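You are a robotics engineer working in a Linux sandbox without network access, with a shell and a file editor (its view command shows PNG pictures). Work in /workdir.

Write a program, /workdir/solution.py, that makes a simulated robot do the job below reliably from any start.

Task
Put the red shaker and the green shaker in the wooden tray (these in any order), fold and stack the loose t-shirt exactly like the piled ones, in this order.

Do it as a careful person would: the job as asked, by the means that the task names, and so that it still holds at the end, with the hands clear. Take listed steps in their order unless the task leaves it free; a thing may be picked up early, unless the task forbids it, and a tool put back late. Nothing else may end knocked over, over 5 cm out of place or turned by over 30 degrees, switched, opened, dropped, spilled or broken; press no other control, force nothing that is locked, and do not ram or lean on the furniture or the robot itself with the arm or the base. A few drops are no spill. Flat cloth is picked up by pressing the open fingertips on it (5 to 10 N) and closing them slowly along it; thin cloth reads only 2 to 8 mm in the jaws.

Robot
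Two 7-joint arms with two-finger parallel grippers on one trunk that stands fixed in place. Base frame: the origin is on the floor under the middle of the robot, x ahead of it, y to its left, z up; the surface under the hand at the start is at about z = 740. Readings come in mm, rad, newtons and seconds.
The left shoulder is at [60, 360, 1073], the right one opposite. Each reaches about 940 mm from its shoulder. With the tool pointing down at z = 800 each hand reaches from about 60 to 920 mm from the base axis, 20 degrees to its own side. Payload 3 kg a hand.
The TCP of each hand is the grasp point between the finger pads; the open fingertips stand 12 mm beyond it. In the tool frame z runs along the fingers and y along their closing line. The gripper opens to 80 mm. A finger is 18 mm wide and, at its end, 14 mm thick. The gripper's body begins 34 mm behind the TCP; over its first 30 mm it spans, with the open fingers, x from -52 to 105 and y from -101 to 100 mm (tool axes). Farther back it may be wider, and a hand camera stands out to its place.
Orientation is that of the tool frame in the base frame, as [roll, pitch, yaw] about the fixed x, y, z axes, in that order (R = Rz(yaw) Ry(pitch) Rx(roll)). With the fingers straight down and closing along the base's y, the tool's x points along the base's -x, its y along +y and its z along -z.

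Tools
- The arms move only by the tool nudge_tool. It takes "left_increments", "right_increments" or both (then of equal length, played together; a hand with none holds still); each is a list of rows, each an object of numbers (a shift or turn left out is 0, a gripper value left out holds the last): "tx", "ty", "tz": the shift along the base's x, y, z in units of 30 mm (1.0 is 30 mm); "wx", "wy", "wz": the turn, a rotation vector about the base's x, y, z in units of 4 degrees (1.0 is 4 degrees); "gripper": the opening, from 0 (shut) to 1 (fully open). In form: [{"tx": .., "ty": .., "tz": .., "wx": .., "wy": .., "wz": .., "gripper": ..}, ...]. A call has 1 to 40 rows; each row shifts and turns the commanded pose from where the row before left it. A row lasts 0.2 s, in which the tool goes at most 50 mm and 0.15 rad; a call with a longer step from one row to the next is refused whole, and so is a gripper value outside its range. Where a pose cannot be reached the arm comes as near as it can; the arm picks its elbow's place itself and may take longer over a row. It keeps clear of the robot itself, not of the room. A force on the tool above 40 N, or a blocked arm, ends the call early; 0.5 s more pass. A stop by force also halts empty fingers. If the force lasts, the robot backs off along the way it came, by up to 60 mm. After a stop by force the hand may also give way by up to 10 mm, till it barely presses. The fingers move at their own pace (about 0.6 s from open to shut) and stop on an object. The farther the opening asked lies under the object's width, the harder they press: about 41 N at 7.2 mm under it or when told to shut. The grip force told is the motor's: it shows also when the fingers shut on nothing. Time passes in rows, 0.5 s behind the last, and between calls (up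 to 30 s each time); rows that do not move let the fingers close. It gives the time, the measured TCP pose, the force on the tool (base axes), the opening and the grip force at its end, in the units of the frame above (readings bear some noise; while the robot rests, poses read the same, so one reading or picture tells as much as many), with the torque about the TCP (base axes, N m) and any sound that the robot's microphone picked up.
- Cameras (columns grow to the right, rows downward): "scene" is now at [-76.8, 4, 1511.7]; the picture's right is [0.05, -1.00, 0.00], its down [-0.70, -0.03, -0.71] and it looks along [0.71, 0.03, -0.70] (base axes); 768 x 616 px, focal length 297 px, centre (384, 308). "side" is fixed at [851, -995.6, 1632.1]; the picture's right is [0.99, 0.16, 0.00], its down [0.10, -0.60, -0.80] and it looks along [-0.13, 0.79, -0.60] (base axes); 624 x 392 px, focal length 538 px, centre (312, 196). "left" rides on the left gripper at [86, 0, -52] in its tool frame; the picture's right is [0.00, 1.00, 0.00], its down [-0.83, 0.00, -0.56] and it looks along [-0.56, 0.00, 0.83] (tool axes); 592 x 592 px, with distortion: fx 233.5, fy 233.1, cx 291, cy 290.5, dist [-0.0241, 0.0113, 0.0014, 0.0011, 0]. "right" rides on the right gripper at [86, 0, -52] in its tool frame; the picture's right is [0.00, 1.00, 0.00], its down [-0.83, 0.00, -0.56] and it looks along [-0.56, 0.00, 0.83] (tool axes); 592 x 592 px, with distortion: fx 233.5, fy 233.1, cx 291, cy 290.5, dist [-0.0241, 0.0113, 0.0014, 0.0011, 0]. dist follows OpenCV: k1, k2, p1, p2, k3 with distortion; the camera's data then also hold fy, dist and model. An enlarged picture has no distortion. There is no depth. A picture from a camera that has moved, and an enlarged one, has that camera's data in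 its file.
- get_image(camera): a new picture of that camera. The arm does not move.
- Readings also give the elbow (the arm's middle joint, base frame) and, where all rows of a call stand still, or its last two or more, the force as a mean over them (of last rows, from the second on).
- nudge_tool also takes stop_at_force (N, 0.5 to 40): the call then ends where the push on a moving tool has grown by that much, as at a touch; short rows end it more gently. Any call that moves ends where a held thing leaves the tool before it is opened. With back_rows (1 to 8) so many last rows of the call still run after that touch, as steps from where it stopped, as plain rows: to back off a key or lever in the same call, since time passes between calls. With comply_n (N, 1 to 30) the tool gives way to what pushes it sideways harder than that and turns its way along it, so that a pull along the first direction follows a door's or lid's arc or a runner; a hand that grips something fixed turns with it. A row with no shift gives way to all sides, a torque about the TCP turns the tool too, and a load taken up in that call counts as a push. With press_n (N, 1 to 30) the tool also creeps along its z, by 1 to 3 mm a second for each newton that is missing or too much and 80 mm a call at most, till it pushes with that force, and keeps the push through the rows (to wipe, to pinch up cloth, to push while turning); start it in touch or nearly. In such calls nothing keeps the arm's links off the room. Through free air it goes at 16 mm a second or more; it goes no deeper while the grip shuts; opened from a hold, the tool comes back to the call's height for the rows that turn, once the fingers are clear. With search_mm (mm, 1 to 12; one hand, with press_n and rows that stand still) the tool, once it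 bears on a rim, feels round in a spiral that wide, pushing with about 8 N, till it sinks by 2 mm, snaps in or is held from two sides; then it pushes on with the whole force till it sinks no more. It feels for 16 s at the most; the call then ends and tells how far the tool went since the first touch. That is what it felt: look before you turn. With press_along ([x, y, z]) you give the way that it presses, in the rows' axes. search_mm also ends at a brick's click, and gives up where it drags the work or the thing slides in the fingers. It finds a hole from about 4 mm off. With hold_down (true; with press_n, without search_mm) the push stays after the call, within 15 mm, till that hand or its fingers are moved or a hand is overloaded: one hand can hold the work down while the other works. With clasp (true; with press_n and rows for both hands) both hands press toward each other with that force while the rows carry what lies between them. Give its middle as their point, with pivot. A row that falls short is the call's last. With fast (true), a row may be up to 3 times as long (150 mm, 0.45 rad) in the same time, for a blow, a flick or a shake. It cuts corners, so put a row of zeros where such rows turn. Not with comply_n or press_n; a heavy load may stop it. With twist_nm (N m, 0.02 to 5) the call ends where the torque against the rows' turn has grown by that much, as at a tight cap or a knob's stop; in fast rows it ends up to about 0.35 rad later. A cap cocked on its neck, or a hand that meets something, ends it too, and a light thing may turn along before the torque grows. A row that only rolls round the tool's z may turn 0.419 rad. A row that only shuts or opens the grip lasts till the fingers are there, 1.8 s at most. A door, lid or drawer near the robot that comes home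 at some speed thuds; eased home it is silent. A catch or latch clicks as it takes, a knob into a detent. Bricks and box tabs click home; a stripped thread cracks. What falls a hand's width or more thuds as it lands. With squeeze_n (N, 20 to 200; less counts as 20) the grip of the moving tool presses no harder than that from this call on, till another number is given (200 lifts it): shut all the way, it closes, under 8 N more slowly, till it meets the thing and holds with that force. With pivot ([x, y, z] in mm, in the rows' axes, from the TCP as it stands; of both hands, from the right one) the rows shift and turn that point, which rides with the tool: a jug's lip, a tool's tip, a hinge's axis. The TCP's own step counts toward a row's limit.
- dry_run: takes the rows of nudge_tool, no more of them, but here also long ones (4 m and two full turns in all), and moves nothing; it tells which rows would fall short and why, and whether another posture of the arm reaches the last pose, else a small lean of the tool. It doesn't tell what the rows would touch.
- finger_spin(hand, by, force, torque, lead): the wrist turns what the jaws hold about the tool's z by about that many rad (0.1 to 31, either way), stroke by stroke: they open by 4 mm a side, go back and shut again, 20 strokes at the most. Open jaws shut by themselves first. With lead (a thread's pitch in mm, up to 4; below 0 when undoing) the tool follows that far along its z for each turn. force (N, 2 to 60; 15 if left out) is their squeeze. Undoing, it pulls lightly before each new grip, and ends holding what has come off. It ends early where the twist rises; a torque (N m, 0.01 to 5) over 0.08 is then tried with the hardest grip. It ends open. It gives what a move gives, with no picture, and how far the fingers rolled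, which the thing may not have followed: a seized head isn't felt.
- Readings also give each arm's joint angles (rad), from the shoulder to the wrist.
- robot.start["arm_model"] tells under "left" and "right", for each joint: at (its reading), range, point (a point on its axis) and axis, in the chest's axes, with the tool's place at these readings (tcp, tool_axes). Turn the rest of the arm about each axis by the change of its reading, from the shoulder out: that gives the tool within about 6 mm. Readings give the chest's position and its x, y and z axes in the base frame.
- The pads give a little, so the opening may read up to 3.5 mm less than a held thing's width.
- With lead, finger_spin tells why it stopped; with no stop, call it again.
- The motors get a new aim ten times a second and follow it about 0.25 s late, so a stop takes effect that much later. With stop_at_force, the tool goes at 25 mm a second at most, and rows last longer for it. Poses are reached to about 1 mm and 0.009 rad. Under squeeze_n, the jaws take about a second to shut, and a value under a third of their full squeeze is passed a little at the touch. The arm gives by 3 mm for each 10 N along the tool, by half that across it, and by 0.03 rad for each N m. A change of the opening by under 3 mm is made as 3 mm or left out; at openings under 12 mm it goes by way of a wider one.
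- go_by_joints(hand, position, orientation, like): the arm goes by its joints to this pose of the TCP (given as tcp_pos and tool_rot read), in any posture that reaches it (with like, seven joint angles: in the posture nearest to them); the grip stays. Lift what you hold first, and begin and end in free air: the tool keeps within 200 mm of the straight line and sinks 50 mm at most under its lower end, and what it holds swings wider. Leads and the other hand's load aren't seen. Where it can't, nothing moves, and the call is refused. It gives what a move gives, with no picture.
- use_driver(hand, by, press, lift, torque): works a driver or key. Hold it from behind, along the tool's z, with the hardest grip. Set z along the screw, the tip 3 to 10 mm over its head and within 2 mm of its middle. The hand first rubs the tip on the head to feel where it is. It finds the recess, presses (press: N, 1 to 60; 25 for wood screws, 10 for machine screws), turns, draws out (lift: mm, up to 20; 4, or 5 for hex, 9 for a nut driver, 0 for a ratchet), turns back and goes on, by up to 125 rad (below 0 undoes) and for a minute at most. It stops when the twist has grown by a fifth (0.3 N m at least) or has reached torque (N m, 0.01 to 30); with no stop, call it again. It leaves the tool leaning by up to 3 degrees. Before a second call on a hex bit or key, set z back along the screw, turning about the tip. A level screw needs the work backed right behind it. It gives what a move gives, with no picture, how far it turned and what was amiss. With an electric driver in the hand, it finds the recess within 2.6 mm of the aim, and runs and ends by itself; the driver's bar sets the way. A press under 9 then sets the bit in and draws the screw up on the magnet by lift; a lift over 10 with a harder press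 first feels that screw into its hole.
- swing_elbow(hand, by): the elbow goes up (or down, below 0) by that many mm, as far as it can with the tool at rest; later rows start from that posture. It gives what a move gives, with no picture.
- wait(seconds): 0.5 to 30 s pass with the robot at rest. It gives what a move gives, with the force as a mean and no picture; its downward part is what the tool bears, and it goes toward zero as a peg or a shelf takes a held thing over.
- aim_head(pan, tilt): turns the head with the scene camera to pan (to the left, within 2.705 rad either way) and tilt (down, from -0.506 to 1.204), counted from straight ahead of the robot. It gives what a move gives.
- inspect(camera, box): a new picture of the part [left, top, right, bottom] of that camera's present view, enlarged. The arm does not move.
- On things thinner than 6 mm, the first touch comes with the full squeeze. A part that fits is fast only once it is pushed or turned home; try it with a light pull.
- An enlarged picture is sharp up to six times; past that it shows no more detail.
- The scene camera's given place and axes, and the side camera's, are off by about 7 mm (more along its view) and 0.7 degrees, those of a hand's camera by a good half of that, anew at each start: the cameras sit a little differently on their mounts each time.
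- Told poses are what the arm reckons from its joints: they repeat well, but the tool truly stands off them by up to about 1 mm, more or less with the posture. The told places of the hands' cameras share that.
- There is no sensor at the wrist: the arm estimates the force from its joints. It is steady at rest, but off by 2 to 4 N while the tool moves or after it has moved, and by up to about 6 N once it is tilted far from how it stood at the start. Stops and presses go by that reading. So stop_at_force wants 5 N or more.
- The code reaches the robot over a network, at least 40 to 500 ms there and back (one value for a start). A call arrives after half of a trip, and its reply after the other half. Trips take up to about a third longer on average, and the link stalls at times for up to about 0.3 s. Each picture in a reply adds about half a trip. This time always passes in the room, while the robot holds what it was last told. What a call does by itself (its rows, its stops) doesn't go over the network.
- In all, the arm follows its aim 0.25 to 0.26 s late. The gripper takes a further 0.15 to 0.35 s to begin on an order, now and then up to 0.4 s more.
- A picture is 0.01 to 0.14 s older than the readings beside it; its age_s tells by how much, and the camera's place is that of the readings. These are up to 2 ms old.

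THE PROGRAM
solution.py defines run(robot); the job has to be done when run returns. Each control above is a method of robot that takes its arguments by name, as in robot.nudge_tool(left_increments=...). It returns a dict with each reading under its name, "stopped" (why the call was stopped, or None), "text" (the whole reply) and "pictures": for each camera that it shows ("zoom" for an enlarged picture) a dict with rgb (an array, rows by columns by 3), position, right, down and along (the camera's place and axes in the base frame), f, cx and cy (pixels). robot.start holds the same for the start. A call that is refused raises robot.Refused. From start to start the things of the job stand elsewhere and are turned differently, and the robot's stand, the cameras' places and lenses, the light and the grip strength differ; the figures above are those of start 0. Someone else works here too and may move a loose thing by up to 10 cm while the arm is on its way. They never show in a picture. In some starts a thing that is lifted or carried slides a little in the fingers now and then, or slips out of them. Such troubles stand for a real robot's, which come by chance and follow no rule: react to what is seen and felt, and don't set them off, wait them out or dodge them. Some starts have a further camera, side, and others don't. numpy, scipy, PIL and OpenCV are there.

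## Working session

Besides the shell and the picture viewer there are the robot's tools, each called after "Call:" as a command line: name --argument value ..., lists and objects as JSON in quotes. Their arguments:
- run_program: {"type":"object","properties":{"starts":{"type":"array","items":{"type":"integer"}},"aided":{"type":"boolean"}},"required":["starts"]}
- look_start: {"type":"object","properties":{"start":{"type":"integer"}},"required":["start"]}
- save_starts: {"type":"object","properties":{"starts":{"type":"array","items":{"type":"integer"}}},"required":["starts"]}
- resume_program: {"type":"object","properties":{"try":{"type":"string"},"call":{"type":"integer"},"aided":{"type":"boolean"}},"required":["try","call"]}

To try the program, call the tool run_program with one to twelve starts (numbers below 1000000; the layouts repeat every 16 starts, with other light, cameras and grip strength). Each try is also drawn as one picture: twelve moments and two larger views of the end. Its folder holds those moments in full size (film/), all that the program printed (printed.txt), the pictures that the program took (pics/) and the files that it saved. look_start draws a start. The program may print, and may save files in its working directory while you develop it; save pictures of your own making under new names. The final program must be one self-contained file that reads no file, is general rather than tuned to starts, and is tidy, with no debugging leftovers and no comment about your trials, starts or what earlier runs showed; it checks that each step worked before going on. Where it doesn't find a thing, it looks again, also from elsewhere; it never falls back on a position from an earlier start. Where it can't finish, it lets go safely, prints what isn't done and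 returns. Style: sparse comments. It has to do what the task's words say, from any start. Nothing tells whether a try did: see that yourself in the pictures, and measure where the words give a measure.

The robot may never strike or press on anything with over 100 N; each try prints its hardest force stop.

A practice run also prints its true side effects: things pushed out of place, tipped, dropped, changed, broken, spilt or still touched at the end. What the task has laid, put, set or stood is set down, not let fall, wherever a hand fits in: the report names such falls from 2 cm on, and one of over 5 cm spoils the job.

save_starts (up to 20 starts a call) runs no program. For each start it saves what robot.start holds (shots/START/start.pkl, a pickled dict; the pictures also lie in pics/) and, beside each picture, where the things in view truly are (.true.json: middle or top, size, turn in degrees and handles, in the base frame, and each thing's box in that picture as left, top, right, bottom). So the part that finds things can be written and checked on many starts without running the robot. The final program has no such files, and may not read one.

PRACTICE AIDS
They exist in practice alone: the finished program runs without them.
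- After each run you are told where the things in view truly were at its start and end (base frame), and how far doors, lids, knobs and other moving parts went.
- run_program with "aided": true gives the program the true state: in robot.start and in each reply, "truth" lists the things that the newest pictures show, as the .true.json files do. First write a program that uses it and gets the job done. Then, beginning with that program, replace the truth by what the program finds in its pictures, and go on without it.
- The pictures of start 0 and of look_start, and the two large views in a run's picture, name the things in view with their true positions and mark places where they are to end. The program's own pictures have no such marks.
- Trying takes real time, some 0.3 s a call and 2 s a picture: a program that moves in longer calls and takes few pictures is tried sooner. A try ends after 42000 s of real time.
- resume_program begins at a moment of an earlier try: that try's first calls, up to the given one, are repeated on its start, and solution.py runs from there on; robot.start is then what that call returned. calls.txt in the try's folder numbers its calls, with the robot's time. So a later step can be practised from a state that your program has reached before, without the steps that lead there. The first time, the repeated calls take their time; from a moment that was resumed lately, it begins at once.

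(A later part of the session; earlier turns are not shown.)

```bash
cd /workdir; cat dev/lg.sh; for s in 13 4; do echo == $s; dev/lg.sh 017_start$s 200 | head -150; done
```

```text
#!/bin/bash
# log from the end of the shaker step on
f=/workdir/runs/$1/log.txt
if grep -q 'left over\|shakers failed' $f; then sed -n '/left over\|shakers failed/,$p' $f; else cat $f; fi | sed "s/'own_corners': //; s/'top_z': /top /; s/'lies_open': /open /; s/'neck': /N/; s/, /,/g; s/  */ /g; s/stopped in row.*as was asked.*/TOUCH/" | grep -v 'side {\|side None\|TOUCH' | cut -c1-${2:-200}
== 13
[89.0|242] left over []
[89.0|242] variant {'rounds': 9,'hem': 10}
[92.7|250] travel right [ 461.46 -238.25 1036.14 3.27 0.43 0.12] [ 0.59 -0.54 -0.35 2.83 -0.45 0.41 -2.65] [-0.46 0.35 0.56 0. 0. -0. ]
[93.8|254] p21 right {top 813,[[612,-49,741],[585,12,741],[567,50,745],[654,-120,741]],open 0.24,N[607,74,741]}
[97.6|262] travel right [ 330. -600. 1120. 0. 0. 0.] [-0.35 -0.65 -0.32 2.52 -0.2 1.25 -0.54] [-0.3 -0.5 0.4 -0. 0. 0. ]
[101.0|268] travel right [ 466.4 -432.81 1036.14 2.79 0.44 -0.09] [ 0.26 -0.6 -0.52 2.83 -0.63 0.46 -2.53] [ 0.2 0.31 -0.24 0. -0. -0. ]
[101.8|272] p22 right {top 813,[[612,-49,741],[585,12,741],[567,50,745],[654,-120,741]],open 0.24,N[607,74,741]}
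[105.3|278] travel right [ 330. -600. 1120. 0. 0. 0.] [-0.36 -0.65 -0.31 2.53 -0.2 1.25 -0.55] [-0.3 0. 0.5 -0. 0. 0. ]
[105.3|280] p23 scene {top 813,[[612,-49,741],[585,12,741],[567,50,745],[654,-120,741]],open 0.24,N[607,74,741]}
[105.3|280] pile [ 495.4 -447.21] -0.07041567319455033 [100.06 88.99] 34.0 room -352.3720668124861 386.60281953234096 mark [-55.62 0.93]
[105.3|282] p24 scene {top 813,[[612,-49,741],[585,12,741],[567,50,745],[654,-120,741]],open 0.24,N[607,74,741]}
[105.3|282] follow [ 495.43 -446.46 -0.08] 2.135172183955151
[105.3|282] fit any score 302 origin [694.7 17.02] angle 187 matched 0.18 area 38
[110.2|291] travel left [ 608.61 -35.27 1040. -3.61 0. 0. ] [ 0.59 0.42 0.04 1.57 -0.02 1.15 -2.98] [-0.11 -0.13 0.2 -0. 0. 0. ]
[111.5|296] p25 left {top 813,[[612,-49,741],[585,12,741],[567,50,745],[654,-120,741]],open 0.24,N[607,74,741]}
[111.5|296] tips [array([ 676.,-147.]),array([ 601.,-144.]),array([507.,-81.]),array([490., 5.]),array([571., 95.]),array([635., 70.])] known []
[113.3|300] travel left [ 663.6 -129.55 912.4 -3.82 -0. 0. ] [ 0.62 0.94 0.1 1.04 -0.09 1.17 -3.11] [-0.4 -0.05 -0.7 -0. 0. 0. ]
[117.0|353] down l[ 664. -130. 754.] o50.0 f0 F[-1.2 0.9 2.5]
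[118.7|389] pressed {'left': np.float64(1.5)} l[ 664. -130. 754.] o50.0 f0 F[-2.3 1.6 6.7]
[121.1|444] shut [] l[ 664. -130. 754.] o6.3 f18 F[-2.3 2.7 6.7]
[141.1|809] p26 scene {top 784,[[555,-148,747],[540,-26,742],[504,64,741],[499,-323,765]],open 0.42,N[386,-131,751]}
[141.1|809] ends [array([ 480.,-337.]),array([ 525.,-341.]),array([598.,-80.]),array([365.,-90.]),array([623., 12.]),array([532., 81.])]
[143.4|813] travel left [526.96 178.09 912.4 -1.66 -0. -0. ] [ 0.38 0.11 -0.01 2.39 -0. 0.64 -1.29] [-0.06 -0.19 -0.3 -0. -0. 0. ]
[145.6|817] travel right [ 490.95 -430.12 912.5 1.48 0. 0. ] [-0.11 -0.05 -0.05 2.6 -0.01 0.59 -1.64] [ 0.15 -0.18 0.2 0. -0. -0. ]
[147.6|832] down l[527. 68. 760.] o40.3 f0 F[-0.1 1.4 -0.3] r[ 491. -320. 760.] o45.5 f0 F[-3.6 0.5 3.1]
[150.0|877] pressed {'left': np.float64(2.7),'right': np.float64(3.5)} l[527. 68. 755.] o40.0 f0 F[-0.9 -0.2 5.9] r[ 491. -320. 756.] o45.5 f0 F[-4.8 0.1 6.1]
[156.0|1011] shut [] l[527. 67. 755.] o4.4 f8 F[-0.1 1.2 6. ] r[ 491. -320. 756.] o8.1 f4 F[-3.8 1. 5.2]
[160.9|1147] taut 385.819219166069 -> 446.03663084586725 l[ 370. 206. 1121.] o4.4 f8 F[-2.2 -1.7 -0.1] r[ 369. -240. 1120.] o5.5 f30 F[-2. 2.4 -1. ]
[170.4|1296] p27 scene {top 776,[[465,-184,744],[458,127,750],[710,183,741],[741,-230,762]],open 0.65,N[606,-36,746]}
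[170.4|1296] follow [ 495.6 -446.46 -0.08] 2.1394004892515444
[170.4|1297] fit any score 905 origin [455.85 -25.91] angle 1 matched 0.55 area 101
[170.4|1297] side 1 hem True tip [476.91 114.26] shoulder None
[170.4|1297] side -1 hem True tip [ 477.52 -167.72] shoulder None
[170.4|1297] tips [array([ 764.,-255.]),array([759.,201.]),array([ 467.,-182.]),array([464.,127.])] known [(array([476.,111.]),True),(array([ 478.,-160.]),True)]
[173.8|1304] travel left [476.07 111.27 912.4 -0.54 0. -0. ] [ 0.47 0.07 0.07 2.45 -0.01 0.62 0. ] [-0.07 1.03 0.1 0. 0. -0. ]
[177.4|1331] down l[477. 112. 755.] o34.0 f0 F[-0.7 1.1 2.8]
[179.2|1354] pressed {'left': np.float64(2.2)} l[477. 112. 755.] o34.0 f0 F[-0.8 1.7 6. ]
[181.7|1399] shut [] l[477. 111. 755.] o2.2 f28 F[-2.9 0.2 8.4]
[195.5|1577] p28 scene {top 776,[[488,83,742],[498,274,742],[553,6,741],[431,-227,755]],open 0.51,N[531,-119,742]}
[195.5|1577] follow [ 495.45 -446.32 -0.08] 2.102585428213954
[195.5|1577] ends [array([503.,276.]),array([539.,244.]),array([ 411.,-148.]),array([ 594.,-174.]),array([ 421.,-221.])]
[197.7|1581] travel left [502.78 255.63 912.4 -1.72 -0. -0. ] [ 0.21 0. 0.02 2.54 0. 0.6 -1.49] [ 0.22 -0.43 -1.2 0. -0. 0. ]
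[199.9|1586] travel right [ 430.57 -210.62 912.5 1.42 0. 0. ] [ 0.41 -0.15 -0.02 2.72 -0.01 0.57 -1.03] [-0.17 0.32 -0.2 0. -0. -0. ]
[201.7|1597] down l[503. 256. 759.] o36.3 f0 F[-1.2 0.9 1. ] r[ 430. -210. 760.] o40.3 f0 F[-1.4 -2.1 1.7]
[204.1|1636] pressed {'left': np.float64(2.0),'right': np.float64(2.3)} l[504. 255. 754.] o35.5 f0 F[-0.7 2. 6. ] r[ 430. -210. 755.] o40.3 f0 F[-1.7 -1.6 5. ]
[210.1|1737] shut [] l[504. 255. 754.] o3.0 f30 F[-1.9 1. 6.5] r[ 431. -210. 754.] o4.1 f8 F[-1.6 -1.3 7.1]
[213.9|1804] taut 467.33632692420207 -> 500.0 l[ 370. 201. 1123.] o2.6 f30 F[-0.8 -0.8 -1.4] r[ 370. -297. 1123.] o4.1 f8 F[-1.5 1.6 -1.6]
[224.3|1917] p29 scene {top 772,[[493,-13,757],[692,206,746],[423,85,745],[700,-299,753]],open 0.62,N[496,-163,742]}
[224.3|1917] follow [ 495.44 -446.47 -0.08] 2.105926653079974
[224.3|1918] fit any score 889 origin [825.34 90.49] angle 218 matched 0.54 area 98
[224.3|1918] side 1 hem False tip None shoulder 0.70 turn 0.11
[224.3|1918] side -1 hem False tip [706. 190.21] shoulder 0.99 turn 0.07
[229.3|1928] travel left [706. 300.21 912.4 -2.73 -0. -0. ] [-0.07 0.49 0.17 1.82 -0.11 0.84 -2.58] [-0.2 -0.11 0. -0. -0. -0. ]
[232.4|1935] travel right [442.37 -33.99 912.5 0.41 0. 0. ] [ 0.71 0.11 -0.01 2.39 0. 0.64 0.3 ] [ 0.43 -0.71 0.1 -0. 0. 0. ]
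[234.4|1947] down l[705. 190. 760.] o29.6 f0 F[-0.9 1.5 0.2] r[443. 76. 760.] o36.3 f0 F[-2.7 -1.9 1.9]
[236.1|1979] pressed {'left': np.float64(2.4),'right': np.float64(2.4)} l[706. 190. 755.] o29.6 f0 F[-1.8 1.8 6.7] r[443. 76. 755.] o36.3 f0 F[-2.8 -1.6 7.3]
[242.1|2083] shut [] l[707. 190. 755.] o3.7 f9 F[-1.4 1.9 7. ] r[443. 76. 755.] o2.2 f19 F[-3.9 -1.1 7.2]
[247.3|2178] taut 284.56218900431804 -> 333.8246231185868 l[ 378. 149. 1229.] o3.7 f9 F[-1.5 1.4 0. ] r[ 379. -184. 1231.] o2.2 f18 F[-3.7 -1.2 -1.8]
[258.9|2302] p30 scene {top 780,[[545,54,742],[764,106,750],[751,-181,759],[365,-45,741]],open 0.76,N[503,-197,742]}
[258.9|2302] follow [ 495.33 -446.74 -0.09] 2.1603430588650228
[258.9|2302] fit opened score 830 origin [642.74 195.81] angle 250 matched 0.50 area 113
[258.9|2302] side 1 hem True tip [767.45 117.64] shoulder 0.99 turn 0.23
[258.9|2302] side -1 hem False tip None shoulder None
[262.0|2309] travel left [694.92 229.95 912.4 -1.9 -0. -0. ] [-0.04 0.5 0.27 1.82 -0.16 0.85 -1.6 ] [ 0.48 -0.05 -0.1 -0. -0. -0. ]
[265.1|2317] travel right [ 584.37 -312.77 912.5 1.24 0. 0. ] [-0.28 0.19 0.37 2.3 -0.11 0.68 -1.08] [-0.17 -0.83 0.5 -0. -0. 0. ]
[267.2|2334] down l[695. 120. 758.] o43.7 f0 F[0.8 0.4 0.7] r[ 584. -204. 758.] o26.3 f0 F[-1.8 -1.4 1. ]
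[269.0|2364] pressed {'left': np.float64(4.1),'right': np.float64(2.2)} l[695. 120. 756.] o43.7 f0 F[0. 0.4 6.9] r[ 584. -203. 755.] o26.3 f0 F[-3.7 -2.3 6.8]
[271.7|2423] shut [] l[696. 119. 756.] o5.9 f19 F[-0.8 0.4 7.4] r[ 585. -203. 755.] o2.6 f30 F[-2.9 -0.5 6.7]
[277.4|2539] stretched 340.92206064536646 -> 395.0 {'right': 26.0,'left': 44} l[ 697. 137. 1104.] o5.9 f18 F[ 0.2 -6.6 -1. ] r[ 698. -253. 1104.] o2.2 f30 F[-2.2 4.8 -1. ]
[277.4|2542] p31 scene {top 1110,[[739,130,896],[709,157,1037],[720,-157,958],[665,-143,795]],open 0.15,N[694,-249,1031]}
[277.4|2542] fit hanging score 929 origin [1023.77 159.98] angle -91 matched 0.65 area 96
[277.4|2542] hanging print 0 holds [[20.0,67.0],[415.0,71.0]] beyond 14 low edge [ 30.06 -143.48 -148.84]
[277.4|2542] held at [420.63 74.54] 0.79
[291.0|2718] travel right [ 330. -600. 1120. 0. 0. 0.] [-0.35 -0.66 -0.32 2.53 -0.21 1.25 -0.54] [ 0.2 0. 0.2 0. 0. -0. ]
[291.0|2720] p32 scene {top 766,[[582,159,742],[438,140,742],[544,-168,756],[682,-142,744]],open 0.64,N[457,-261,742]}
[291.0|2720] follow [ 495.5 -446.5 -0.08] 2.1093841674011236
[291.0|2720] fit opened score 764 origin [445.28 151.61] angle 271 matched 0.46 area 95
[291.0|2720] side 1 hem True tip [581.23 140.52] shoulder 0.78 turn 0.01
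[291.0|2720] side -1 hem False tip None shoulder None
[294.2|2728] travel left [532.92 236.68 912.4 -1.56 0. -0. ] [ 0.12 0.08 0.13 2.43 -0.02 0.63 -1.29] [ 0.08 1.12 -0.3 0. 0. 0. ]
[297.1|2736] travel right [ 538.49 -352.39 912.5 1.59 -0. 0. ] [ 0.04 0.06 -0.02 2.46 0. 0.63 -1.57] [-0.49 -0.91 0.4 0. -0. -0. ]
[299.8|2770] down l[533. 126. 758.] o44.0 f0 F[-1.6 3.1 -0.7] r[ 538. -243. 758.] o26.3 f0 F[-2. -1. 1.1]
[301.6|2809] pressed {'left': np.float64(3.2),'right': np.float64(2.3)} l[534. 126. 756.] o44.0 f0 F[-3.8 3.9 6.8] r[ 538. -243. 755.] o26.3 f0 F[-3.6 -1.4 8. ]
[307.5|2943] shut [] l[534. 126. 756.] o6.3 f6 F[-2.2 1.5 4.7] r[ 539. -243. 755.] o2.6 f20 F[-4. -0.7 6.1]
[312.3|3029] stretched 368.7339966025863 -> 395.0 {'right': 26.0,'left': 44} l[ 698. 140. 1104.] o6.3 f5 F[-1.2 -1.9 -1.2] r[ 698. -255. 1104.] o2.6 f20 F[-2.6 1.4 0.2]
[312.3|3031] p33 scene {top 1105,[[729,162,1068],[641,132,880],[661,-172,797],[715,-161,946]],open 0.17,N[710,-266,1018]}
[312.3|3031] fit hanging score 1215 origin [1011.73 138.81] angle -89 matched 0.78 area 107
[312.3|3031] hanging print 541 [257.43 10.04] holds [[1.0,79.0],[396.0,69.0]] beyond 30 low edge [-174.62 -164.98 -155.07]
[312.3|3031] held at [416.87 73.12] 0.85
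[329.6|3284] p34 scene {top 777,[[652,153,742],[475,140,744],[602,-162,741],[494,-155,745]],open 0.51,N[551,-259,742]}
[329.6|3284] follow [ 495.59 -446.61 -0.08] 2.153610613334046
[329.6|3285] fit strip score 1212 origin [570.77 157.86] angle -92 matched 0.92 area 78
[329.6|3285] widths [(10,np.float64(-97.0),np.float64(107.0)),(65,np.float64(-102.0),np.float64(99.0)),(120,np.float64(-104.0),np.float64(93.0)),(175,np.float64(-95.0),np.float64(91.0)),(230,np.float6
[333.5|3294] travel right [ 513.13 -61.35 1036.14 3.56 0.38 0.24] [ 1.24 -0.15 -0.67 2.47 -0.27 0.35 -2.78] [ 0.67 0.35 -0.24 -0. 0. 0. ]
[335.1|3299] p35 right {top 777,[[652,153,742],[475,140,744],[602,-162,741],[494,-155,745]],open 0.51,N[551,-259,742]}
[339.0|3308] travel right [ 330. -600. 1120. 0. 0. 0.] [-0.34 -0.66 -0.33 2.53 -0.21 1.25 -0.54] [ 0.4 0.6 -0.6 0. 0. 0. ]
[341.6|3315] travel right [ 486.66 -571.11 912.92 -1.64 0.03 0.45] [-0.67 0.15 0.09 2.31 0.46 0.96 0.74] [ 0.34 -0.09 -0.72 0. -0. -0. ]
[348.5|3334] pushed 30 None [0. 0. 0. 0. 0. 0.] r[ 490. -526. 763.] o79.9 f0 F[-1.4 -3.5 -1.4]
[355.6|3352] travel right [ 445.49 -398.23 1036.14 2.87 0.45 -0.06] [ 0.23 -0.68 -0.42 2.91 -0.57 0.47 -2.57] [ 0.71 0.03 -0.54 -0. -0. -0. ]
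[356.4|3356] p36 right {top 777,[[652,153,742],[475,140,744],[602,-162,741],[494,-155,745]],open 0.51,N[551,-259,742]}
[360.0|3364] travel right [ 330. -600. 1120. 0. 0. 0.] [-0.35 -0.65 -0.32 2.53 -0.2 1.25 -0.55] [ 0. 0.2 -0.4 0. 0. 0. ]
[360.0|3364] follow [ 494.21 -424.99 -0.04] 2.168813626782464
[360.0|3366] p37 scene {top 777,[[652,153,742],[475,140,744],[602,-162,741],[494,-155,745]],open 0.51,N[551,-259,742]}
[360.0|3366] follow [ 494.83 -424.69 -0.05] 1.7774136449707483
[360.0|3366] fit strip score 1214 origin [570.02 156.81] angle -92 matched 0.92 area 77
[360.0|3366] widths [(10,np.float64(-97.0),np.float64(109.0)),(65,np.float64(-101.0),np.float64(99.0)),(120,np.float64(-104.0),np.float64(94.0)),(175,np.float64(-96.0),np.float64(91.0)),(230,np.float6
[364.2|3376] travel left [632.74 60.22 913.73 -3.17 -0.35 0.01] [ 0.42 0.66 0.02 1.47 0.13 1.33 -2.77] [ 0.16 -0.62 -0.13 0. 0. 0. ]
[367.2|3383] travel right [ 492.5 -156.09 913.83 -0.03 0.35 -0.01] [ 0.22 0.01 0.17 2.63 -0.66 0.23 1.04] [ 0.4 -0.01 -0.63 -0. 0. 0. ]
[369.1|3397] down l[633. -50. 762.] o54.0 f0 F[-1.9 -0.5 -0.9] r[492. -46. 762.] o53.6 f0 F[-1.6 -0.4 1.2]
[370.9|3437] pressed {'left': np.float64(3.9),'right': np.float64(4.6)} l[631. -50. 758.] o54.0 f0 F[0.4 0.6 9.8] r[494. -46. 758.] o53.6 f0 F[-3.8 -1.2 8.1]
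[378.9|3624] shut [] l[631. -50. 758.] o7.4 f11 F[-1.7 1.2 10. ] r[495. -45. 758.] o6.7 f12 F[-1.3 -0.4 9. ]
[378.9|3624] stacking drag 40 span 136.51272719351243 {'left': 54,'right': 54}
[385.1|3794] left told [ 648.47 -354.69 991.45 -1.6 0.4 -0.85] off [-1.17 0.19 -6.35 -0.01 -0. -0.01] []
[385.1|3794] over pile l[ 647. -354. 985.] o6.7 f8 F[-1. 0.6 -3.4] r[ 648. -505. 988.] o6.3 f11 F[-2.2 -1.1 -1.5]
[388.3|3895] on pile l[ 409. -347. 813.] o6.7 f8 F[ 0.6 1.6 -2.1] r[ 402. -494. 814.] o5.9 f11 F[-0.6 -0.7 -0.1]
[398.9|3967] travel left [ 330. 600. 1120. 0. 0. 0.] [-0.34 -0.65 -0.33 2.53 -0.2 1.25 -0.54] [-0.2 0.4 -0.4 -0. -0. -0. ]
[400.4|3970] travel right [ 330. -600. 1120. 0. 0. 0.] [-0.35 -0.66 -0.32 2.53 -0.2 1.25 -0.54] [-0.1 0. -0.1 0. 0. -0. ]
[404.0|3978] travel right [ 439.23 -211.73 1036.14 3.34 0.42 0.15] [ 0.64 -0.59 -0.33 2.87 -0.43 0.42 -2.67] [ 0.17 -0.27 0.06 0. -0. -0. ]
[405.5|3983] p40 right {top 830,[[603,-341,781],[568,-533,785],[547,-495,794],[526,-469,808]],open 0.3,N[602,-429,786]}
[409.3|3991] travel right [ 330. -600. 1120. 0. 0. 0.] [-0.36 -0.65 -0.31 2.53 -0.2 1.25 -0.55] [-0.6 -0.5 0.4 0. 0. 0. ]
[412.7|3999] travel right [ 442.56 -404.98 1036.14 2.85 0.45 -0.07] [ 0.22 -0.7 -0.44 2.92 -0.59 0.47 -2.56] [-0.46 -0.12 0.16 0. 0.01 0. ]
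[413.5|4002] p41 right {top 830,[[603,-341,781],[568,-533,785],[547,-495,794],[526,-469,808]],open 0.3,N[602,-429,786]}
[417.1|4010] travel right [ 330. -600. 1120. 0. 0. 0.] [-0.35 -0.65 -0.32 2.52 -0.2 1.25 -0.55] [-0.6 -0.3 0.2 0. 0. 0. ]
[417.1|4012] p42 scene {top 830,[[603,-341,781],[568,-533,785],[547,-495,794],[526,-469,808]],open 0.3,N[602,-429,786]}
[417.1|4013] stack [ 3.51 -2.83] 0.01 [3.19 7.19] height 29.0 mark [-39.42 10.15] [16.2 9.22] beyond 18 [ 6. 10. 9. 9. 9. 2. 3. 1. 2. 5. 8. 8. 18. 6. 2. 11.]
[417.1|4013] pushed back 22.15064877528718
[417.1|4014] p44 scene {top 830,[[603,-341,781],[568,-533,785],[547,-495,794],[526,-469,808]],open 0.3,N[602,-429,786]}
[417.1|4015] eggs {'red': array([ 745.52,-440.3 ]),'green': array([ 767.81,-388.67])} tray [ 757.8 -416.77] 1.1743252374177724 inside ['red','green']
[417.1|4017] p45 scene {top 830,[[603,-341,781],[568,-533,785],[547,-495,794],[526,-469,808]],open 0.3,N[602,-429,786]}
[421.4|4024] travel right [ 446.06 -407.68 1036.14 2.85 0.44 -0.07] [ 0.23 -0.68 -0.45 2.9 -0.59 0.48 -2.56] [ 0.14 -0.02 0.56 -0. -0. 0. ]
[422.2|4028] p46 right {top 830,[[603,-341,781],[568,-533,785],[547,-495,794],[526,-469,808]],open 0.3,N[602,-429,786]}
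[425.8|4036] travel right [ 330. -600. 1120. 0. 0. 0.] [-0.35 -0.65 -0.32 2.53 -0.2 1.25 -0.54] [-0.1 0.5 -0.3 -0. 0. 0. ]
< truncated lines 139-155 >
...85.91 -176.68 1040. -3.78 0. 0. ] [ 0.77 0.72 0.05 1.09 -0.04 1.33 -2.97] [-0.51 -0.12 -0.3 -0. 0. 0. ]
[150.0|385] p25 left {top 813,[[599,-180,741],[555,-129,741],[527,-98,745],[659,-236,741]],open 0.24,N[558,-63,741]}
[150.0|385] tips [array([ 688.,-257.]),array([ 612.,-279.]),array([ 529.,-262.]),array([ 465.,-170.]),array([519.,-59.]),array([595.,-67.])] known []
[153.0|390] travel left [ 668.63 -238.58 913.62 -3.92 0.32 -0.32] [ 0.55 1.03 0.37 1.08 -0.45 0.65 -2.94] [-0.13 -0.32 0.18 0. -0. -0. ]
[157.4|458] down l[ 668. -239. 758.] o49.9 f0 F[ 0.6 -0.7 3.2]
[159.7|516] pressed {'left': np.float64(3.2)} l[ 670. -240. 757.] o49.9 f0 F[-1.4 0.6 6.1]
[166.1|707] shut [] l[ 670. -241. 757.] o5.8 f8 F[-0.5 -1.2 8. ]
[187.3|1026] p26 scene {top 810,[[457,-100,786],[549,24,742],[458,20,745],[499,-328,755]],open 0.42,N[379,-178,758]}
[187.3|1026] follow [ 501.8 -554.57 -0.01] 2.7095256415592144
[187.3|1026] ends [array([ 514.,-360.]),array([ 360.,-134.]),array([622.,-50.]),array([421.,-25.]),array([448., 17.]),array([524., 31.]),array([568., 25.])]
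[191.6|1034] travel left [561.88 122.35 912.2 -1.72 -0. -0. ] [ 0.08 0.26 0.37 2.19 -0.14 0.71 -1.18] [-0.18 -0.45 0.7 -0. -0. -0. ]
[194.3|1041] travel right [ 508.05 -450.54 912.5 1.42 0. 0. ] [-0.16 0. -0.04 2.53 0. 0.61 -1.62] [ 0.25 0.24 -0.4 -0. -0. 0. ]
[196.6|1063] down l[562. 12. 760.] o40.3 f0 F[ 0.4 -0.1 -0.2] r[ 508. -340. 760.] o46.1 f0 F[-1.5 0. 1.1]
[198.8|1126] pressed {'left': np.float64(4.0),'right': np.float64(4.9)} l[562. 12. 756.] o40.3 f0 F[0.3 0.8 6.2] r[ 508. -340. 757.] o46.1 f0 F[-1.9 -0.3 5.9]
[205.2|1345] shut [] l[563. 12. 757.] o2.9 f9 F[0.5 0.4 7.3] r[ 508. -341. 757.] o7.0 f28 F[-0.7 -0.7 7.6]
[211.6|1531] taut 353.331162803824 -> 444.13645776353536 l[ 370. 112. 1122.] o2.7 f9 F[ 0.3 -3.6 0.3] r[ 369. -332. 1121.] o6.9 f28 F[-0.6 2.4 -0.9]
[223.8|1679] p27 scene {top 780,[[589,-95,746],[729,115,742],[431,-45,746],[706,-263,756]],open 0.6,N[526,-270,754]}
[223.8|1679] follow [ 501.99 -554.49 -0.01] 2.6651920797789854
[223.8|1680] fit any score 698 origin [823.12 19.5 ] angle 227 matched 0.42 area 92
[223.8|1680] side 1 hem False tip None shoulder 0.83 turn 0.02
[223.8|1680] side -1 hem False tip [720.71 113.53] shoulder 1.00 turn 0.03
[228.9|1689] travel left [720.71 223.53 912.2 -2.58 -0. -0. ] [ 0.07 0.56 0.15 1.69 -0.11 0.9 -2.31] [ 0.09 -0.23 -0.5 -0. -0. 0. ]
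[231.7|1694] travel right [ 452.27 -164.73 912.5 0.56 0. 0. ] [ 0.41 -0.04 0.04 2.6 -0. 0.59 -0.1 ] [ 0.83 -0.17 -0.4 0. 0. -0. ]
[234.1|1705] down l[721. 113. 759.] o29.8 f0 F[0.3 0.1 0.2] r[453. -54. 759.] o35.8 f0 F[-2. -0.7 1.1]
[236.3|1738] pressed {'left': np.float64(2.7),'right': np.float64(2.4)} l[722. 113. 755.] o29.6 f0 F[0. 0.9 6.4] r[453. -54. 755.] o35.8 f0 F[-2.8 0.2 7.1]
[242.7|1856] shut [] l[722. 113. 755.] o3.8 f17 F[ 2.7 -0.2 5.9] r[454. -54. 755.] o3.2 f43 F[-4.3 0.4 9.6]
[249.2|1990] taut 312.8779922266722 -> 374.0482544210614 l[ 380. 77. 1229.] o3.7 f17 F[ 1.6 -4.9 -2.3] r[ 380. -297. 1230.] o3.2 f43 F[-2. 2. -0.1]
[260.9|2123] p28 scene {top 780,[[532,80,742],[717,38,753],[721,-303,760],[408,-145,741]],open 0.78,N[533,-313,742]}
[260.9|2123] follow [ 502. -554.69 -0.01] 2.7174001793825115
[260.9|2124] fit opened score 761 origin [683.89 80.99] angle 245 matched 0.46 area 118
[260.9|2124] side 1 hem False tip [735.93 39.92] shoulder 0.84 turn 0.08
[260.9|2124] side -1 hem True tip [514.64 63.33] shoulder 0.51 turn 0.22
[265.2|2131] travel left [562.86 177.25 912.2 -1.74 -0. -0. ] [-0.06 0.21 0.41 2.27 -0.14 0.68 -1.29] [-0.16 1.25 0.1 0. 0. 0. ]
[268.6|2140] travel right [ 504.55 -394.16 912.5 1.41 0. 0. ] [-0.04 -0.03 -0.04 2.57 -0. 0.6 -1.48] [-0.05 -0.44 -0.4 0. -0. 0. ]
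[271.8|2163] down l[563. 68. 758.] o43.7 f0 F[ 0.3 0.2 -0.9] r[ 504. -285. 758.] o26.2 f0 F[-1.7 0.3 0.2]
[274.0|2200] pressed {'left': np.float64(3.0),'right': np.float64(2.3)} l[563. 67. 755.] o43.8 f1 F[-2.3 1. 8. ] r[ 504. -285. 755.] o26.2 f0 F[-2.1 -1.8 7.8]
[277.4|2262] shut [] l[564. 67. 755.] o1.9 f43 F[-2.2 0.7 8.4] r[ 505. -284. 755.] o2.4 f33 F[-2.3 -0.1 7.7]
[284.3|2367] stretched 355.8040306210638 -> 395.0 {'right': 26.0,'left': 44} l[ 697. 140. 1104.] o1.9 f43 F[ 0.4 -1. -0.9] r[ 697. -256. 1104.] o2.4 f33 F[-0.9 0.9 -0.6]
[284.3|2375] p29 scene {top 1100,[[679,149,1049],[730,108,853],[723,-213,839],[656,-164,917]],open 0.23,N[696,-277,1066]}
[284.3|2375] fit hanging score 476 origin [1051.45 151.54] angle -95 matched 0.34 area 79
[284.3|2375] hanging print 0 holds [[9.0,41.0],[402.0,74.0]] beyond 19 low edge [ -25.85 -160.02 -152.29]
[284.3|2375] held at [405.41 71.2 ] 0.71
[297.5|2510] travel left [ 330. 600. 1120. 0. 0. 0.] [-0.35 -0.65 -0.32 2.52 -0.21 1.25 -0.54] [ 0.1 0.3 0. -0. -0. 0. ]
[297.5|2514] p30 scene {top 781,[[439,146,745],[639,104,752],[651,-227,758],[523,-168,744]],open 0.63,N[421,-279,742]}
[297.5|2514] follow [ 502.18 -554.71 -0.01] 2.690391386235734
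[297.5|2514] fit opened score 940 origin [510.76 134.44] angle 256 matched 0.57 area 94
[297.5|2514] side 1 hem True tip [635.03 91.95] shoulder 0.98 turn 0.12
[297.5|2514] side -1 hem False tip [411.28 136.06] shoulder None
[301.2|2521] travel left [590.5 213.79 912.2 -1.83 -0. -0. ] [-0.12 0.25 0.39 2.21 -0.15 0.7 -1.46] [-0.1 -0.29 -0.3 0. 0. 0. ]
[303.3|2527] travel right [ 490.99 -376.35 912.5 1.31 0. 0. ] [-0.09 -0.06 0.05 2.62 -0.01 0.59 -1.34] [ 0.61 0.45 -0.5 0. -0. -0.01]
[305.7|2542] down l[590. 104. 757.] o44.0 f0 F[-0.2 0.5 -0.6] r[ 491. -266. 757.] o26.4 f0 F[-1.5 -0.5 0.4]
[307.8|2577] pressed {'left': np.float64(2.4),'right': np.float64(2.2)} l[591. 104. 755.] o44.0 f0 F[-1.6 0.9 8.5] r[ 492. -266. 755.] o25.8 f0 F[-1.3 -1. 9.5]
[311.0|2641] shut [] l[591. 103. 755.] o3.0 f43 F[-0.5 0.6 7.2] r[ 492. -266. 755.] o1.9 f36 F[-2.2 -1.3 4.2]
[316.4|2788] stretched 381.77795605794586 -> 395.0 {'right': 26.0,'left': 44} l[ 698. 139. 1103.] o2.9 f43 F[ 2.2 -0.6 -0.7] r[ 697. -256. 1102.] o1.9 f36 F[ 0.8 1.1 -0.8]
[316.4|2798] p31 scene {top 1101,[[676,138,849],[715,152,1057],[722,-179,942],[683,-195,790]],open 0.16,N[703,-276,1029]}
[316.4|2798] fit hanging score 1183 origin [988.33 144.5 ] angle -87 matched 0.84 area 108
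[316.4|2798] hanging print 0 holds [[10.0,103.0],[404.0,84.0]] beyond 23 low edge [-156.15 -155.74 -154.78]
[316.4|2798] held at [404.11 80.46] 0.73
[329.6|3032] travel left [ 330. 600. 1120. 0. 0. 0.] [-0.35 -0.66 -0.32 2.53 -0.2 1.25 -0.54] [0.5 0.1 0.4 0. 0. 0. ]
[329.6|3034] p32 scene {top 765,[[620,136,742],[433,153,756],[554,-172,754],[677,-196,759]],open 0.72,N[449,-281,743]}
[329.6|3034] follow [ 501.92 -554.42 -0.01] 2.7478001211956156
[329.6|3034] fit opened score 855 origin [489.85 146.33] angle 262 matched 0.52 area 107
[329.6|3034] side 1 hem True tip [619.72 123.78] shoulder 0.91 turn 0.14
[329.6|3034] side -1 hem True tip [406.26 141.44] shoulder None
[333.3|3041] travel left [573.87 238.27 912.2 -1.71 -0. -0. ] [-0.12 0.19 0.35 2.29 -0.11 0.68 -1.4 ] [-0.17 -0.27 0.1 -0. -0.01 0. ]
[335.5|3047] travel right [ 519.78 -365.16 912.5 1.43 0. 0. ] [-0.1 0.01 0.09 2.52 -0.01 0.61 -1.43] [ 0.02 0.56 0.1 -0. -0. -0. ]
[337.9|3062] down l[574. 128. 758.] o43.8 f0 F[ 0.2 0.8 -0.1] r[ 519. -255. 757.] o25.9 f0 F[-1. 0.4 0.8]
[340.1|3112] pressed {'left': np.float64(2.9),'right': np.float64(2.4)} l[574. 128. 755.] o43.8 f0 F[-0.1 -0.4 5.5] r[ 520. -255. 755.] o25.9 f0 F[-2.5 -0.4 6.6]
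[346.5|3299] shut [] l[575. 128. 755.] o3.8 f16 F[0. 1.4 7. ] r[ 520. -255. 755.] o3.2 f43 F[-1.4 -1.1 6.6]
[351.8|3400] stretched 386.61811724752533 -> 398.61811724752533 {'right': 26.0,'left': 44} l[ 697. 141. 1104.] o3.8 f15 F[-0.2 -1.4 -1.4] r[ 697. -257. 1104.] o3.0 f43 F[-0.3 1.3 -0.2]
[351.8|3411] p33 scene {top 1107,[[696,156,1051],[665,118,865],[640,-204,829],[720,-176,948]],open 0.17,N[712,-283,1039]}
[351.8|3411] fit hanging score 912 origin [1012.85 139.22] angle -88 matched 0.63 area 105
[351.8|3411] hanging print 478 [265.08 26.23] holds [[0.0,79.0],[399.0,67.0]] beyond 34 low edge [-180.72 -165.59 -148.21]
[351.8|3411] held at [417.72 85.28] 0.68
[365.0|3567] travel left [ 330. 600. 1120. 0. 0. 0.] [-0.35 -0.65 -0.32 2.52 -0.2 1.25 -0.54] [ 0.4 0. 0.5 -0. 0. -0. ]
[365.0|3569] p34 scene {top 775,[[437,153,744],[611,120,742],[600,-194,741],[539,-173,761]],open 0.67,N[453,-284,746]}
[365.0|3569] follow [ 502.14 -554.75 -0.01] 2.7983613312624143
[365.0|3570] fit opened score 784 origin [488.65 139.07] angle 260 matched 0.48 area 103
[365.0|3570] side 1 hem True tip [621.1 106.39] shoulder 0.69 turn 0.20
[365.0|3570] side -1 hem True tip [400.93 139.55] shoulder None
[368.7|3577] travel left [571.27 221.77 912.2 -1.8 -0. -0. ] [-0.1 0.2 0.36 2.29 -0.11 0.67 -1.46] [ 0.33 -0.17 -0.1 -0. 0. -0. ]
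[371.0|3581] travel right [ 482.94 -376.63 912.5 1.34 0. 0. ] [-0.11 -0.08 0.07 2.64 0.01 0.59 -1.39] [-0.04 0.53 -0.4 0. -0. 0. ]
[373.4|3597] down l[571. 112. 757.] o43.8 f0 F[-0.9 -0.2 -1.4] r[ 483. -266. 758.] o26.1 f0 F[-1.8 1.7 0.8]
[375.6|3636] pressed {'left': np.float64(2.6),'right': np.float64(2.8)} l[572. 112. 755.] o43.8 f0 F[-1.2 0.5 6.4] r[ 483. -266. 755.] o26.1 f0 F[-1.8 -1.5 6.5]
[380.2|3739] shut [] l[572. 111. 755.] o3.5 f43 F[-0.3 -1.1 5.7] r[ 484. -266. 755.] o2.2 f34 F[-0.7 1. 6.6]
[385.6|3839] stretched 387.1674439925914 -> 399.1674439925914 {'right': 26.0,'left': 44} l[ 697. 142. 1104.] o3.5 f43 F[-0.1 -0.5 -1.7] r[ 698. -258. 1104.] o2.2 f34 F[-0.9 1.2 -1.2]
[385.6|3847] p35 scene {top 1103,[[675,137,868],[699,155,1066],[731,-158,904],[660,-201,820]],open 0.17,N[695,-274,1070]}
[385.6|3847] fit hanging score 1063 origin [997.02 145.94] angle -87 matched 0.75 area 104
[385.6|3847] hanging print 0 holds [[9.0,94.0],[408.0,74.0]] beyond 18 low edge [-158.44 -155.8 -148.59]
[385.6|3847] held at [419.84 86.66] 0.69
[399.0|3990] travel left [ 330. 600. 1120. 0. 0. 0.] [-0.35 -0.66 -0.32 2.53 -0.2 1.25 -0.54] [-0.3 0.1 0.2 0. 0. -0. ]
[399.0|3992] p36 scene {top 777,[[601,139,742],[417,158,747],[582,-148,774],[635,-188,741]],open 0.65,N[422,-273,745]}
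[399.0|3992] follow [ 502.22 -554.67 -0.01] 2.7116363723099908
[399.0|3992] fit opened score 654 origin [479.58 153.05] angle 265 matched 0.40 area 99
[399.0|3992] side 1 hem True tip [620.88 126.92] shoulder 0.73 turn 0.22
[399.0|3992] side -1 hem True tip [399.19 139.93] shoulder 0.43 turn 0.70
[402.5|3999] travel left [569.27 240.2 912.2 -1.84 -0. -0. ] [-0.12 0.18 0.34 2.31 -0.1 0.67 -1.54] [ 0.53 0.2 -0.2 -0. 0. 0. ]
[405.5|4005] travel right [ 465.46 -355.07 912.5 1.3 0. 0. ] [ 0. -0.13 0.01 2.7 0. 0.58 -1.29] [-0.26 -0.43 0. -0. -0. -0. ]
[407.9|4020] down l[569. 130. 757.] o43.5 f0 F[ 0.1 -0.7 -0.1] r[ 465. -246. 758.] o26.2 f0 F[-1.1 0.5 1.5]
[410.1|4060] pressed {'left': np.float64(2.6),'right': np.float64(3.9)} l[569. 130. 755.] o43.5 f0 F[-1.7 0.2 8. ] r[ 466. -246. 756.] o26.2 f1 F[-1.7 -0.6 6.6]
[416.5|4189] shut [] l[570. 130. 755.] o4.0 f12 F[-0.3 0.2 6.9] r[ 466. -245. 756.] o2.7 f32 F[-2.8 0.9 6.8]
[421.9|4279] stretched 389.3981803976474 -> 401.39818039764737 {'right': 26.0,'left': 44} l[ 697. 142. 1104.] o4.0 f12 F[ 0.1 -2.5 -0.9] r[ 698. -258. 1104.] o2.6 f32 F[-1.6 1.4 -1.9]
[421.9|4286] p37 scene {top 1112,[[693,158,1080],[642,90,892],[751,-145,1042],[714,-165,933]],open 0.22,N[682,-286,1068]}
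[421.9|4286] fit hanging score 505 origin [994.26 131.6 ] angle -86 matched 0.37 area 69
[421.9|4286] hanging print 0 holds [[-4.0,98.0],[397.0,67.0]] beyond 27 low edge [-168.17 -109.82 -67.47]
[421.9|4286] held at [421.56 84.8 ] 0.29
[433.8|4416] p38 scene {top 790,[[413,151,742],[536,107,742],[465,-143,790],[557,-167,747]],open 0.44,N[415,-284,749]}
[433.8|4416] follow [ 502.21 -554.68 -0.01] 2.811635265908799
[433.8|4416] fit any score 392 origin [ 426.72 -270.33] angle 103 matched 0.25 area 63
[439.3|4425] travel left [ 467.62 -50.63 1040. -3.77 0. 0. ] [ 0.72 0.12 0.07 2. -0.01 1.02 -2.98] [-0.32 0.03 -0.6 -0. -0. -0. ]
[441.1|4430] p39 left {top 790,[[413,151,742],[536,107,742],[465,-143,790],[557,-167,747]],open 0.44,N[415,-284,749]}
[441.1|4430] tips [array([ 438.,-300.]),array([593., 84.]),array([434.,158.]),array([ 388.,-264.]),array([386.,150.]),array([ 561.,-162.]),array([405.,-81.]),array([401.,-58.])] known []
[444.1|4435] travel left [ 433.99 -278.53 912.2 -4.18 -0. 0. ] [ 1. 0.77 0.05 1.33 -0.04 1.03 -3.12] [-0.49 -0.67 -0.7 0. 0. -0. ]
[448.6|4463] down l[ 434. -279. 754.] o49.9 f0 F[0.2 0.4 0.5]
[450.8|4495] pressed {'left': np.float64(1.8)} l[ 435. -280. 754.] o49.9 f0 F[-0.7 0.7 7.2]
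[457.2|4592] shut [] l[ 435. -279. 754.] o4.5 f13 F[-0.6 2.2 6.8]
[476.5|4782] p40 scene {top 786,[[502,20,742],[420,37,746],[611,-201,741],[395,-175,741]],open 0.44,N[503,-368,764]}
[476.5|4782] follow [ 502.08 -554.49 -0.01] 2.8113352892903842
[476.5|4782] ends [array([ 477.,-368.]),array([ 541.,-376.]),array([ 613.,-196.]),array([ 386.,-171.]),array([550., 38.]),array([405., 33.])]
[480.4|4787] travel left [416.03 134.75 912.2 -1.38 0. -0. ] [ 0.57 -0.09 -0.01 2.65 -0.01 0.58 -0.81] [-0.43 0.25 -0.1 0. 0. 0. ]
[483.4|4791] travel right [ 490.29 -462.8 912.5 1.77 -0. 0. ] [-0.21 -0.04 -0.02 2.59 -0.01 0.59 -2. ] [-0.49 -0.3 -0.2 0. 0. -0.01]
[485.8|4801] down l[416. 25. 760.] o40.2 f0 F[-0.2 0. 0.1] r[ 490. -353. 759.] o45.6 f0 F[-1.1 0. 0.5]
[488.0|4832] pressed {'left': np.float64(3.2),'right': np.float64(4.2)} l[416. 24. 755.] o40.2 f0 F[-1.6 1.5 6.7] r[ 490. -353. 757.] o45.6 f0 F[-2.2 -0.6 6.2]
[494.4|4941] shut [] l[417. 24. 756.] o4.6 f12 F[0.6 1.5 7.1] r[ 491. -353. 757.] o8.5 f8 F[-0.9 1. 6.9]
[500.5|5037] taut 381.28690652529514 -> 430.8395952980586 l[ 370. 105. 1120.] o4.5 f11 F[ 1.1 -4.7 -1. ] r[ 370. -326. 1120.] o8.0 f5 F[-1.9 3.4 0.4]
[512.4|5145] p41 scene {top 770,[[505,43,745],[736,106,755],[593,-200,741],[512,-301,743]],open 0.64,N[735,-325,761]}
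[512.4|5145] follow [ 501.97 -554.53 -0.01] 2.7773109768801607
[512.4|5146] fit any score 761 origin [622.42 74.24] angle 289 matched 0.46 area 98
[512.4|5146] side 1 hem False tip [754.94 93.67] shoulder None
[512.4|5146] side -1 hem True tip [500.99 26.54] shoulder 0.87 turn 0.23
[517.0|5152] travel left [547.34 148.49 912.2 -1.13 0. -0. ] [-0.01 0.2 0.42 2.28 -0.13 0.68 -0.62] [-0.44 0.11 0.8 0. 0. 0. ]
[520.8|5157] travel right [ 706.35 -407.17 912.5 2.01 -0. 0. ] [-0.27 0.49 0.21 1.82 -0.13 0.85 -2. ] [ 0.35 0.27 -0.1 -0. -0. 0. ]
[524.0|5178] down l[548. 38. 757.] o43.5 f0 F[ 0.5 -0.5 -2.4] r[ 706. -297. 759.] o25.9 f1 F[-0.5 0.8 2.8]
[526.1|5210] pressed {'left': np.float64(2.4),'right': np.float64(5.0)} l[548. 38. 755.] o43.5 f0 F[0.5 0.7 7. ] r[ 707. -297. 758.] o25.9 f1 F[-2.9 -0.9 7.4]
[529.3|5264] shut [] l[548. 38. 755.] o3.4 f43 F[ 0.9 -1.7 6.2] r[ 707. -297. 758.] o3.8 f36 F[-0.5 0.3 6.8]
[535.0|5350] stretched 370.07755233616956 -> 395.0 {'right': 26.0,'left': 44} l[ 698. 139. 1104.] o3.4 f42 F[-0.6 -1.3 -1.1] r[ 698. -256. 1105.] o3.8 f36 F[-0.6 0.6 0. ]
[535.0|5358] p42 scene {top 1112,[[683,161,1080],[709,100,885],[703,-205,837],[646,-158,943]],open 0.2,N[690,-287,1084]}
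```

```bash
cd /workdir; cat dev/stages.py; for s in 4 11 8 14 3; do echo == $s; dev/lg.sh 017_start$s 130 | grep -E 'fit |side |hanging print|stretched|shut|blocked|force' | grep -v '^.*shut \[\] l' | sed 's/^\[[0-9.]*|\([0-9]*\)\]/\1/' | grep -E 'fit|print' | cut -c1-110; done
```

```text
import sys,pickle,cv2,numpy as np,glob,os,re
sys.path.insert(0,'/workdir/dev')
from ortho import ortho
OFF=[(0,0),(0,0),(0,100),(-50,-150),(-100,-300),(0,100),(0,100),(0,50),(0,100),(0,0),(0,-100),(0,150),(0,0),(-100,-200),(0,100),(-150,-150)]
# stages.py cols cell RUN_startS[:p,p..] ...
cols,cell=int(sys.argv[1]),float(sys.argv[2]); ims=[]
for a in sys.argv[3:]:
    run,_,ps=a.partition(':'); d='/workdir/runs/'+run; k=int(run.split('start')[1].split('_')[0])%16
    fs=['%s/p%02d.pkl'%(d,int(p)) for p in ps.split(',')] if ps else [f[:-3]+'pkl' for f in sorted(glob.glob(d+'/p*.fit'))][1:]
    o=np.array(OFF[k])
    for f in fs:
        im,px=ortho(f,o+[420,-160],o+[900,500],cell)
        t='/'.join(f.split('/')[-2:])[:-4]
        if os.path.exists(f[:-3]+'fit'):
            n,pts,m,sp,sc=pickle.load(open(f[:-3]+'fit','rb')); t+=' %s %.0f'%(n,sc)
            for q,w in zip(pts[::2],m[::2]): cv2.circle(im,px(q),1,(0,130,0) if w>.5 else (200,0,200),-1)
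        cv2.putText(im,t,(30,14),0,0.45,(0,0,255),1); ims.append(im)
h,w=ims[0].shape[:2]; ims=[cv2.resize(i,(w,h)) for i in ims]
while len(ims)%cols: ims.append(ims[0]*0)
cv2.imwrite('/workdir/tmp/m.png',np.vstack([np.hstack(ims[i:i+cols]) for i in range(0,len(ims),cols)]))
== 4
364 fit any score 303 origin [ 337.89 -371.85] angle 58 matched 0.18 area 37
1680 fit any score 698 origin [823.12 19.5 ] angle 227 matched 0.42 area 92
2124 fit opened score 761 origin [683.89 80.99] angle 245 matched 0.46 area 118
2375 fit hanging score 476 origin [1051.45 151.54] angle -95 matched 0.34 area 79
2375 hanging print 0 holds [[9.0,41.0],[402.0,74.0]] beyond 19 low edge [ -25.85 -160.02 -152.29]
2514 fit opened score 940 origin [510.76 134.44] angle 256 matched 0.57 area 94
2798 fit hanging score 1183 origin [988.33 144.5 ] angle -87 matched 0.84 area 108
2798 hanging print 0 holds [[10.0,103.0],[404.0,84.0]] beyond 23 low edge [-156.15 -155.74 -154.78]
3034 fit opened score 855 origin [489.85 146.33] angle 262 matched 0.52 area 107
3411 fit hanging score 912 origin [1012.85 139.22] angle -88 matched 0.63 area 105
3411 hanging print 478 [265.08 26.23] holds [[0.0,79.0],[399.0,67.0]] beyond 34 low edge [-180.72 -165.59 -148
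3570 fit opened score 784 origin [488.65 139.07] angle 260 matched 0.48 area 103
3847 fit hanging score 1063 origin [997.02 145.94] angle -87 matched 0.75 area 104
3847 hanging print 0 holds [[9.0,94.0],[408.0,74.0]] beyond 18 low edge [-158.44 -155.8 -148.59]
3992 fit opened score 654 origin [479.58 153.05] angle 265 matched 0.40 area 99
4286 fit hanging score 505 origin [994.26 131.6 ] angle -86 matched 0.37 area 69
4286 hanging print 0 holds [[-4.0,98.0],[397.0,67.0]] beyond 27 low edge [-168.17 -109.82 -67.47]
4416 fit any score 392 origin [ 426.72 -270.33] angle 103 matched 0.25 area 63
5146 fit any score 761 origin [622.42 74.24] angle 289 matched 0.46 area 98
5358 fit hanging score 639 origin [1010.01 158. ] angle -87 matched 0.46 area 84
5358 hanging print 0 holds [[23.0,81.0],[417.0,60.0]] beyond 25 low edge [ 24.96 -104.53 -96.21]
== 11
404 fit any score 316 origin [719.44 131.59] angle 92 matched 0.19 area 39
1400 fit any score 981 origin [502.17 277.16] angle 4 matched 0.59 area 104
2160 fit any score 433 origin [672.97 420.59] angle 297 matched 0.27 area 75
2861 fit any score 1009 origin [848.26 437.42] angle 221 matched 0.61 area 108
3361 fit opened score 1135 origin [691.04 490.5 ] angle 256 matched 0.62 area 128
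3583 fit hanging score 1233 origin [1004.39 483.07] angle -89 matched 0.77 area 104
3583 hanging print 498 [262.57 2.08] holds [[7.0,85.0],[404.0,76.0]] beyond 14 low edge [-152.7 -155.94 -148.7
3747 fit opened score 840 origin [568.96 485.52] angle 263 matched 0.51 area 103
3970 fit hanging score 1094 origin [1004.3 489.08] angle -89 matched 0.79 area 112
3970 hanging print 0 holds [[10.0,85.0],[412.0,78.0]] beyond 32 low edge [-157.92 -153.24 -160.02]
4121 fit opened score 977 origin [573.67 485.03] angle 265 matched 0.59 area 109
4437 fit hanging score 1278 origin [1001.52 482.78] angle -86 matched 0.83 area 110
4437 hanging print 476 [271.51 12.79] holds [[8.0,87.0],[410.0,60.0]] beyond 22 low edge [-159.49 -159.87 -157
4572 fit opened score 870 origin [568.55 482.12] angle 262 matched 0.53 area 105
4778 fit hanging score 1140 origin [1005.43 488.79] angle -88 matched 0.81 area 110
4778 hanging print 0 holds [[11.0,84.0],[414.0,69.0]] beyond 20 low edge [-172.06 -161.09 -154.99]
4882 fit opened score 823 origin [570.36 489.77] angle 265 matched 0.50 area 106
5068 fit hanging score 1253 origin [1005.73 464.68] angle -86 matched 0.82 area 102
5068 hanging print 484 [255.55 24.43] holds [[-8.0,84.0],[390.0,56.0]] beyond 19 low edge [-149.73 -150.77 -14
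== 8
403 fit any score 310 origin [690.73 156.38] angle 103 matched 0.19 area 39
1531 fit any score 583 origin [545.72 142.15] angle 11 matched 0.36 area 86
2290 fit any score 969 origin [876.03 399.39] angle 219 matched 0.59 area 102
2721 fit opened score 700 origin [671.41 489.32] angle 262 matched 0.42 area 110
3063 fit hanging score 938 origin [1006.86 454.05] angle -88 matched 0.66 area 95
3063 hanging print 0 holds [[16.0,82.0],[411.0,70.0]] beyond 7 low edge [-156.73 -152.64 -143.44]
3235 fit opened score 564 origin [530.38 476.73] angle 261 matched 0.35 area 87
3481 fit hanging score 466 origin [991.71 442.65] angle -89 matched 0.33 area 75
3481 hanging print 0 holds [[3.0,98.0],[398.0,92.0]] beyond 18 low edge [ -91.26 -147.43 -151.8 ]
3639 fit any score 614 origin [329.1 104.79] angle 27 matched 0.30 area 70
4226 fit any score 388 origin [455.25 27.37] angle 68 matched 0.23 area 55
4761 fit any score 463 origin [908.97 210.91] angle 178 matched 0.24 area 54
5557 fit any score 809 origin [960.85 74.25] angle 144 matched 0.44 area 82
== 14
304 fit any score 297 origin [626.6 104.19] angle 100 matched 0.18 area 38
1193 fit any score 823 origin [505.46 218.05] angle 358 matched 0.51 area 101
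1832 fit any score 878 origin [871.77 400.17] angle 220 matched 0.53 area 99
2247 fit opened score 559 origin [729.26 472.69] angle 252 matched 0.35 area 109
2493 fit hanging score 584 origin [1009.27 445.85] angle -88 matched 0.41 area 84
2493 hanging print 0 holds [[5.0,80.0],[399.0,69.0]] beyond 14 low edge [-101.1 -104.03 -111.88]
2693 fit any score 693 origin [510.49 484.13] angle 265 matched 0.42 area 82
3048 fit hanging score 640 origin [1002.91 452.56] angle -88 matched 0.45 area 66
3048 hanging print 0 holds [[12.0,87.0],[406.0,75.0]] beyond 17 low edge [-114.94 -123.58 -53.8 ]
3208 fit any score 451 origin [423.87 41.04] angle 81 matched 0.28 area 60
4018 fit any score 692 origin [767.45 45.48] angle 83 matched 0.42 area 71
4593 fit any score 927 origin [871.39 417.23] angle 221 matched 0.56 area 96
4916 fit opened score 740 origin [721.24 460.59] angle 255 matched 0.38 area 114
5117 fit hanging score 719 origin [1033.32 442.34] angle -93 matched 0.45 area 84
5117 hanging print 467 [232.42 6.35] holds [[-4.0,56.0],[390.0,77.0]] beyond 5 low edge [-154.87 -152.57 -148.
== 3
335 fit any score 292 origin [ 554.7 -141.88] angle 97 matched 0.18 area 37
1352 fit any score 910 origin [422.02 40.1 ] angle -3 matched 0.55 area 99
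2029 fit any score 738 origin [588.84 183.4 ] angle 302 matched 0.45 area 82
2227 fit any score 721 origin [588.09 185.26] angle 303 matched 0.44 area 82
2951 fit any score 1043 origin [799.38 174.82] angle 217 matched 0.63 area 105
3445 fit any score 464 origin [ 566.38 -199. ] angle 99 matched 0.28 area 39
4244 fit any score 850 origin [ 555.65 -136.61] angle 75 matched 0.47 area 110
4775 fit any score 402 origin [820.88 184.43] angle 229 matched 0.25 area 65
5185 fit any score 920 origin [800.79 180.77] angle 221 matched 0.56 area 98
```

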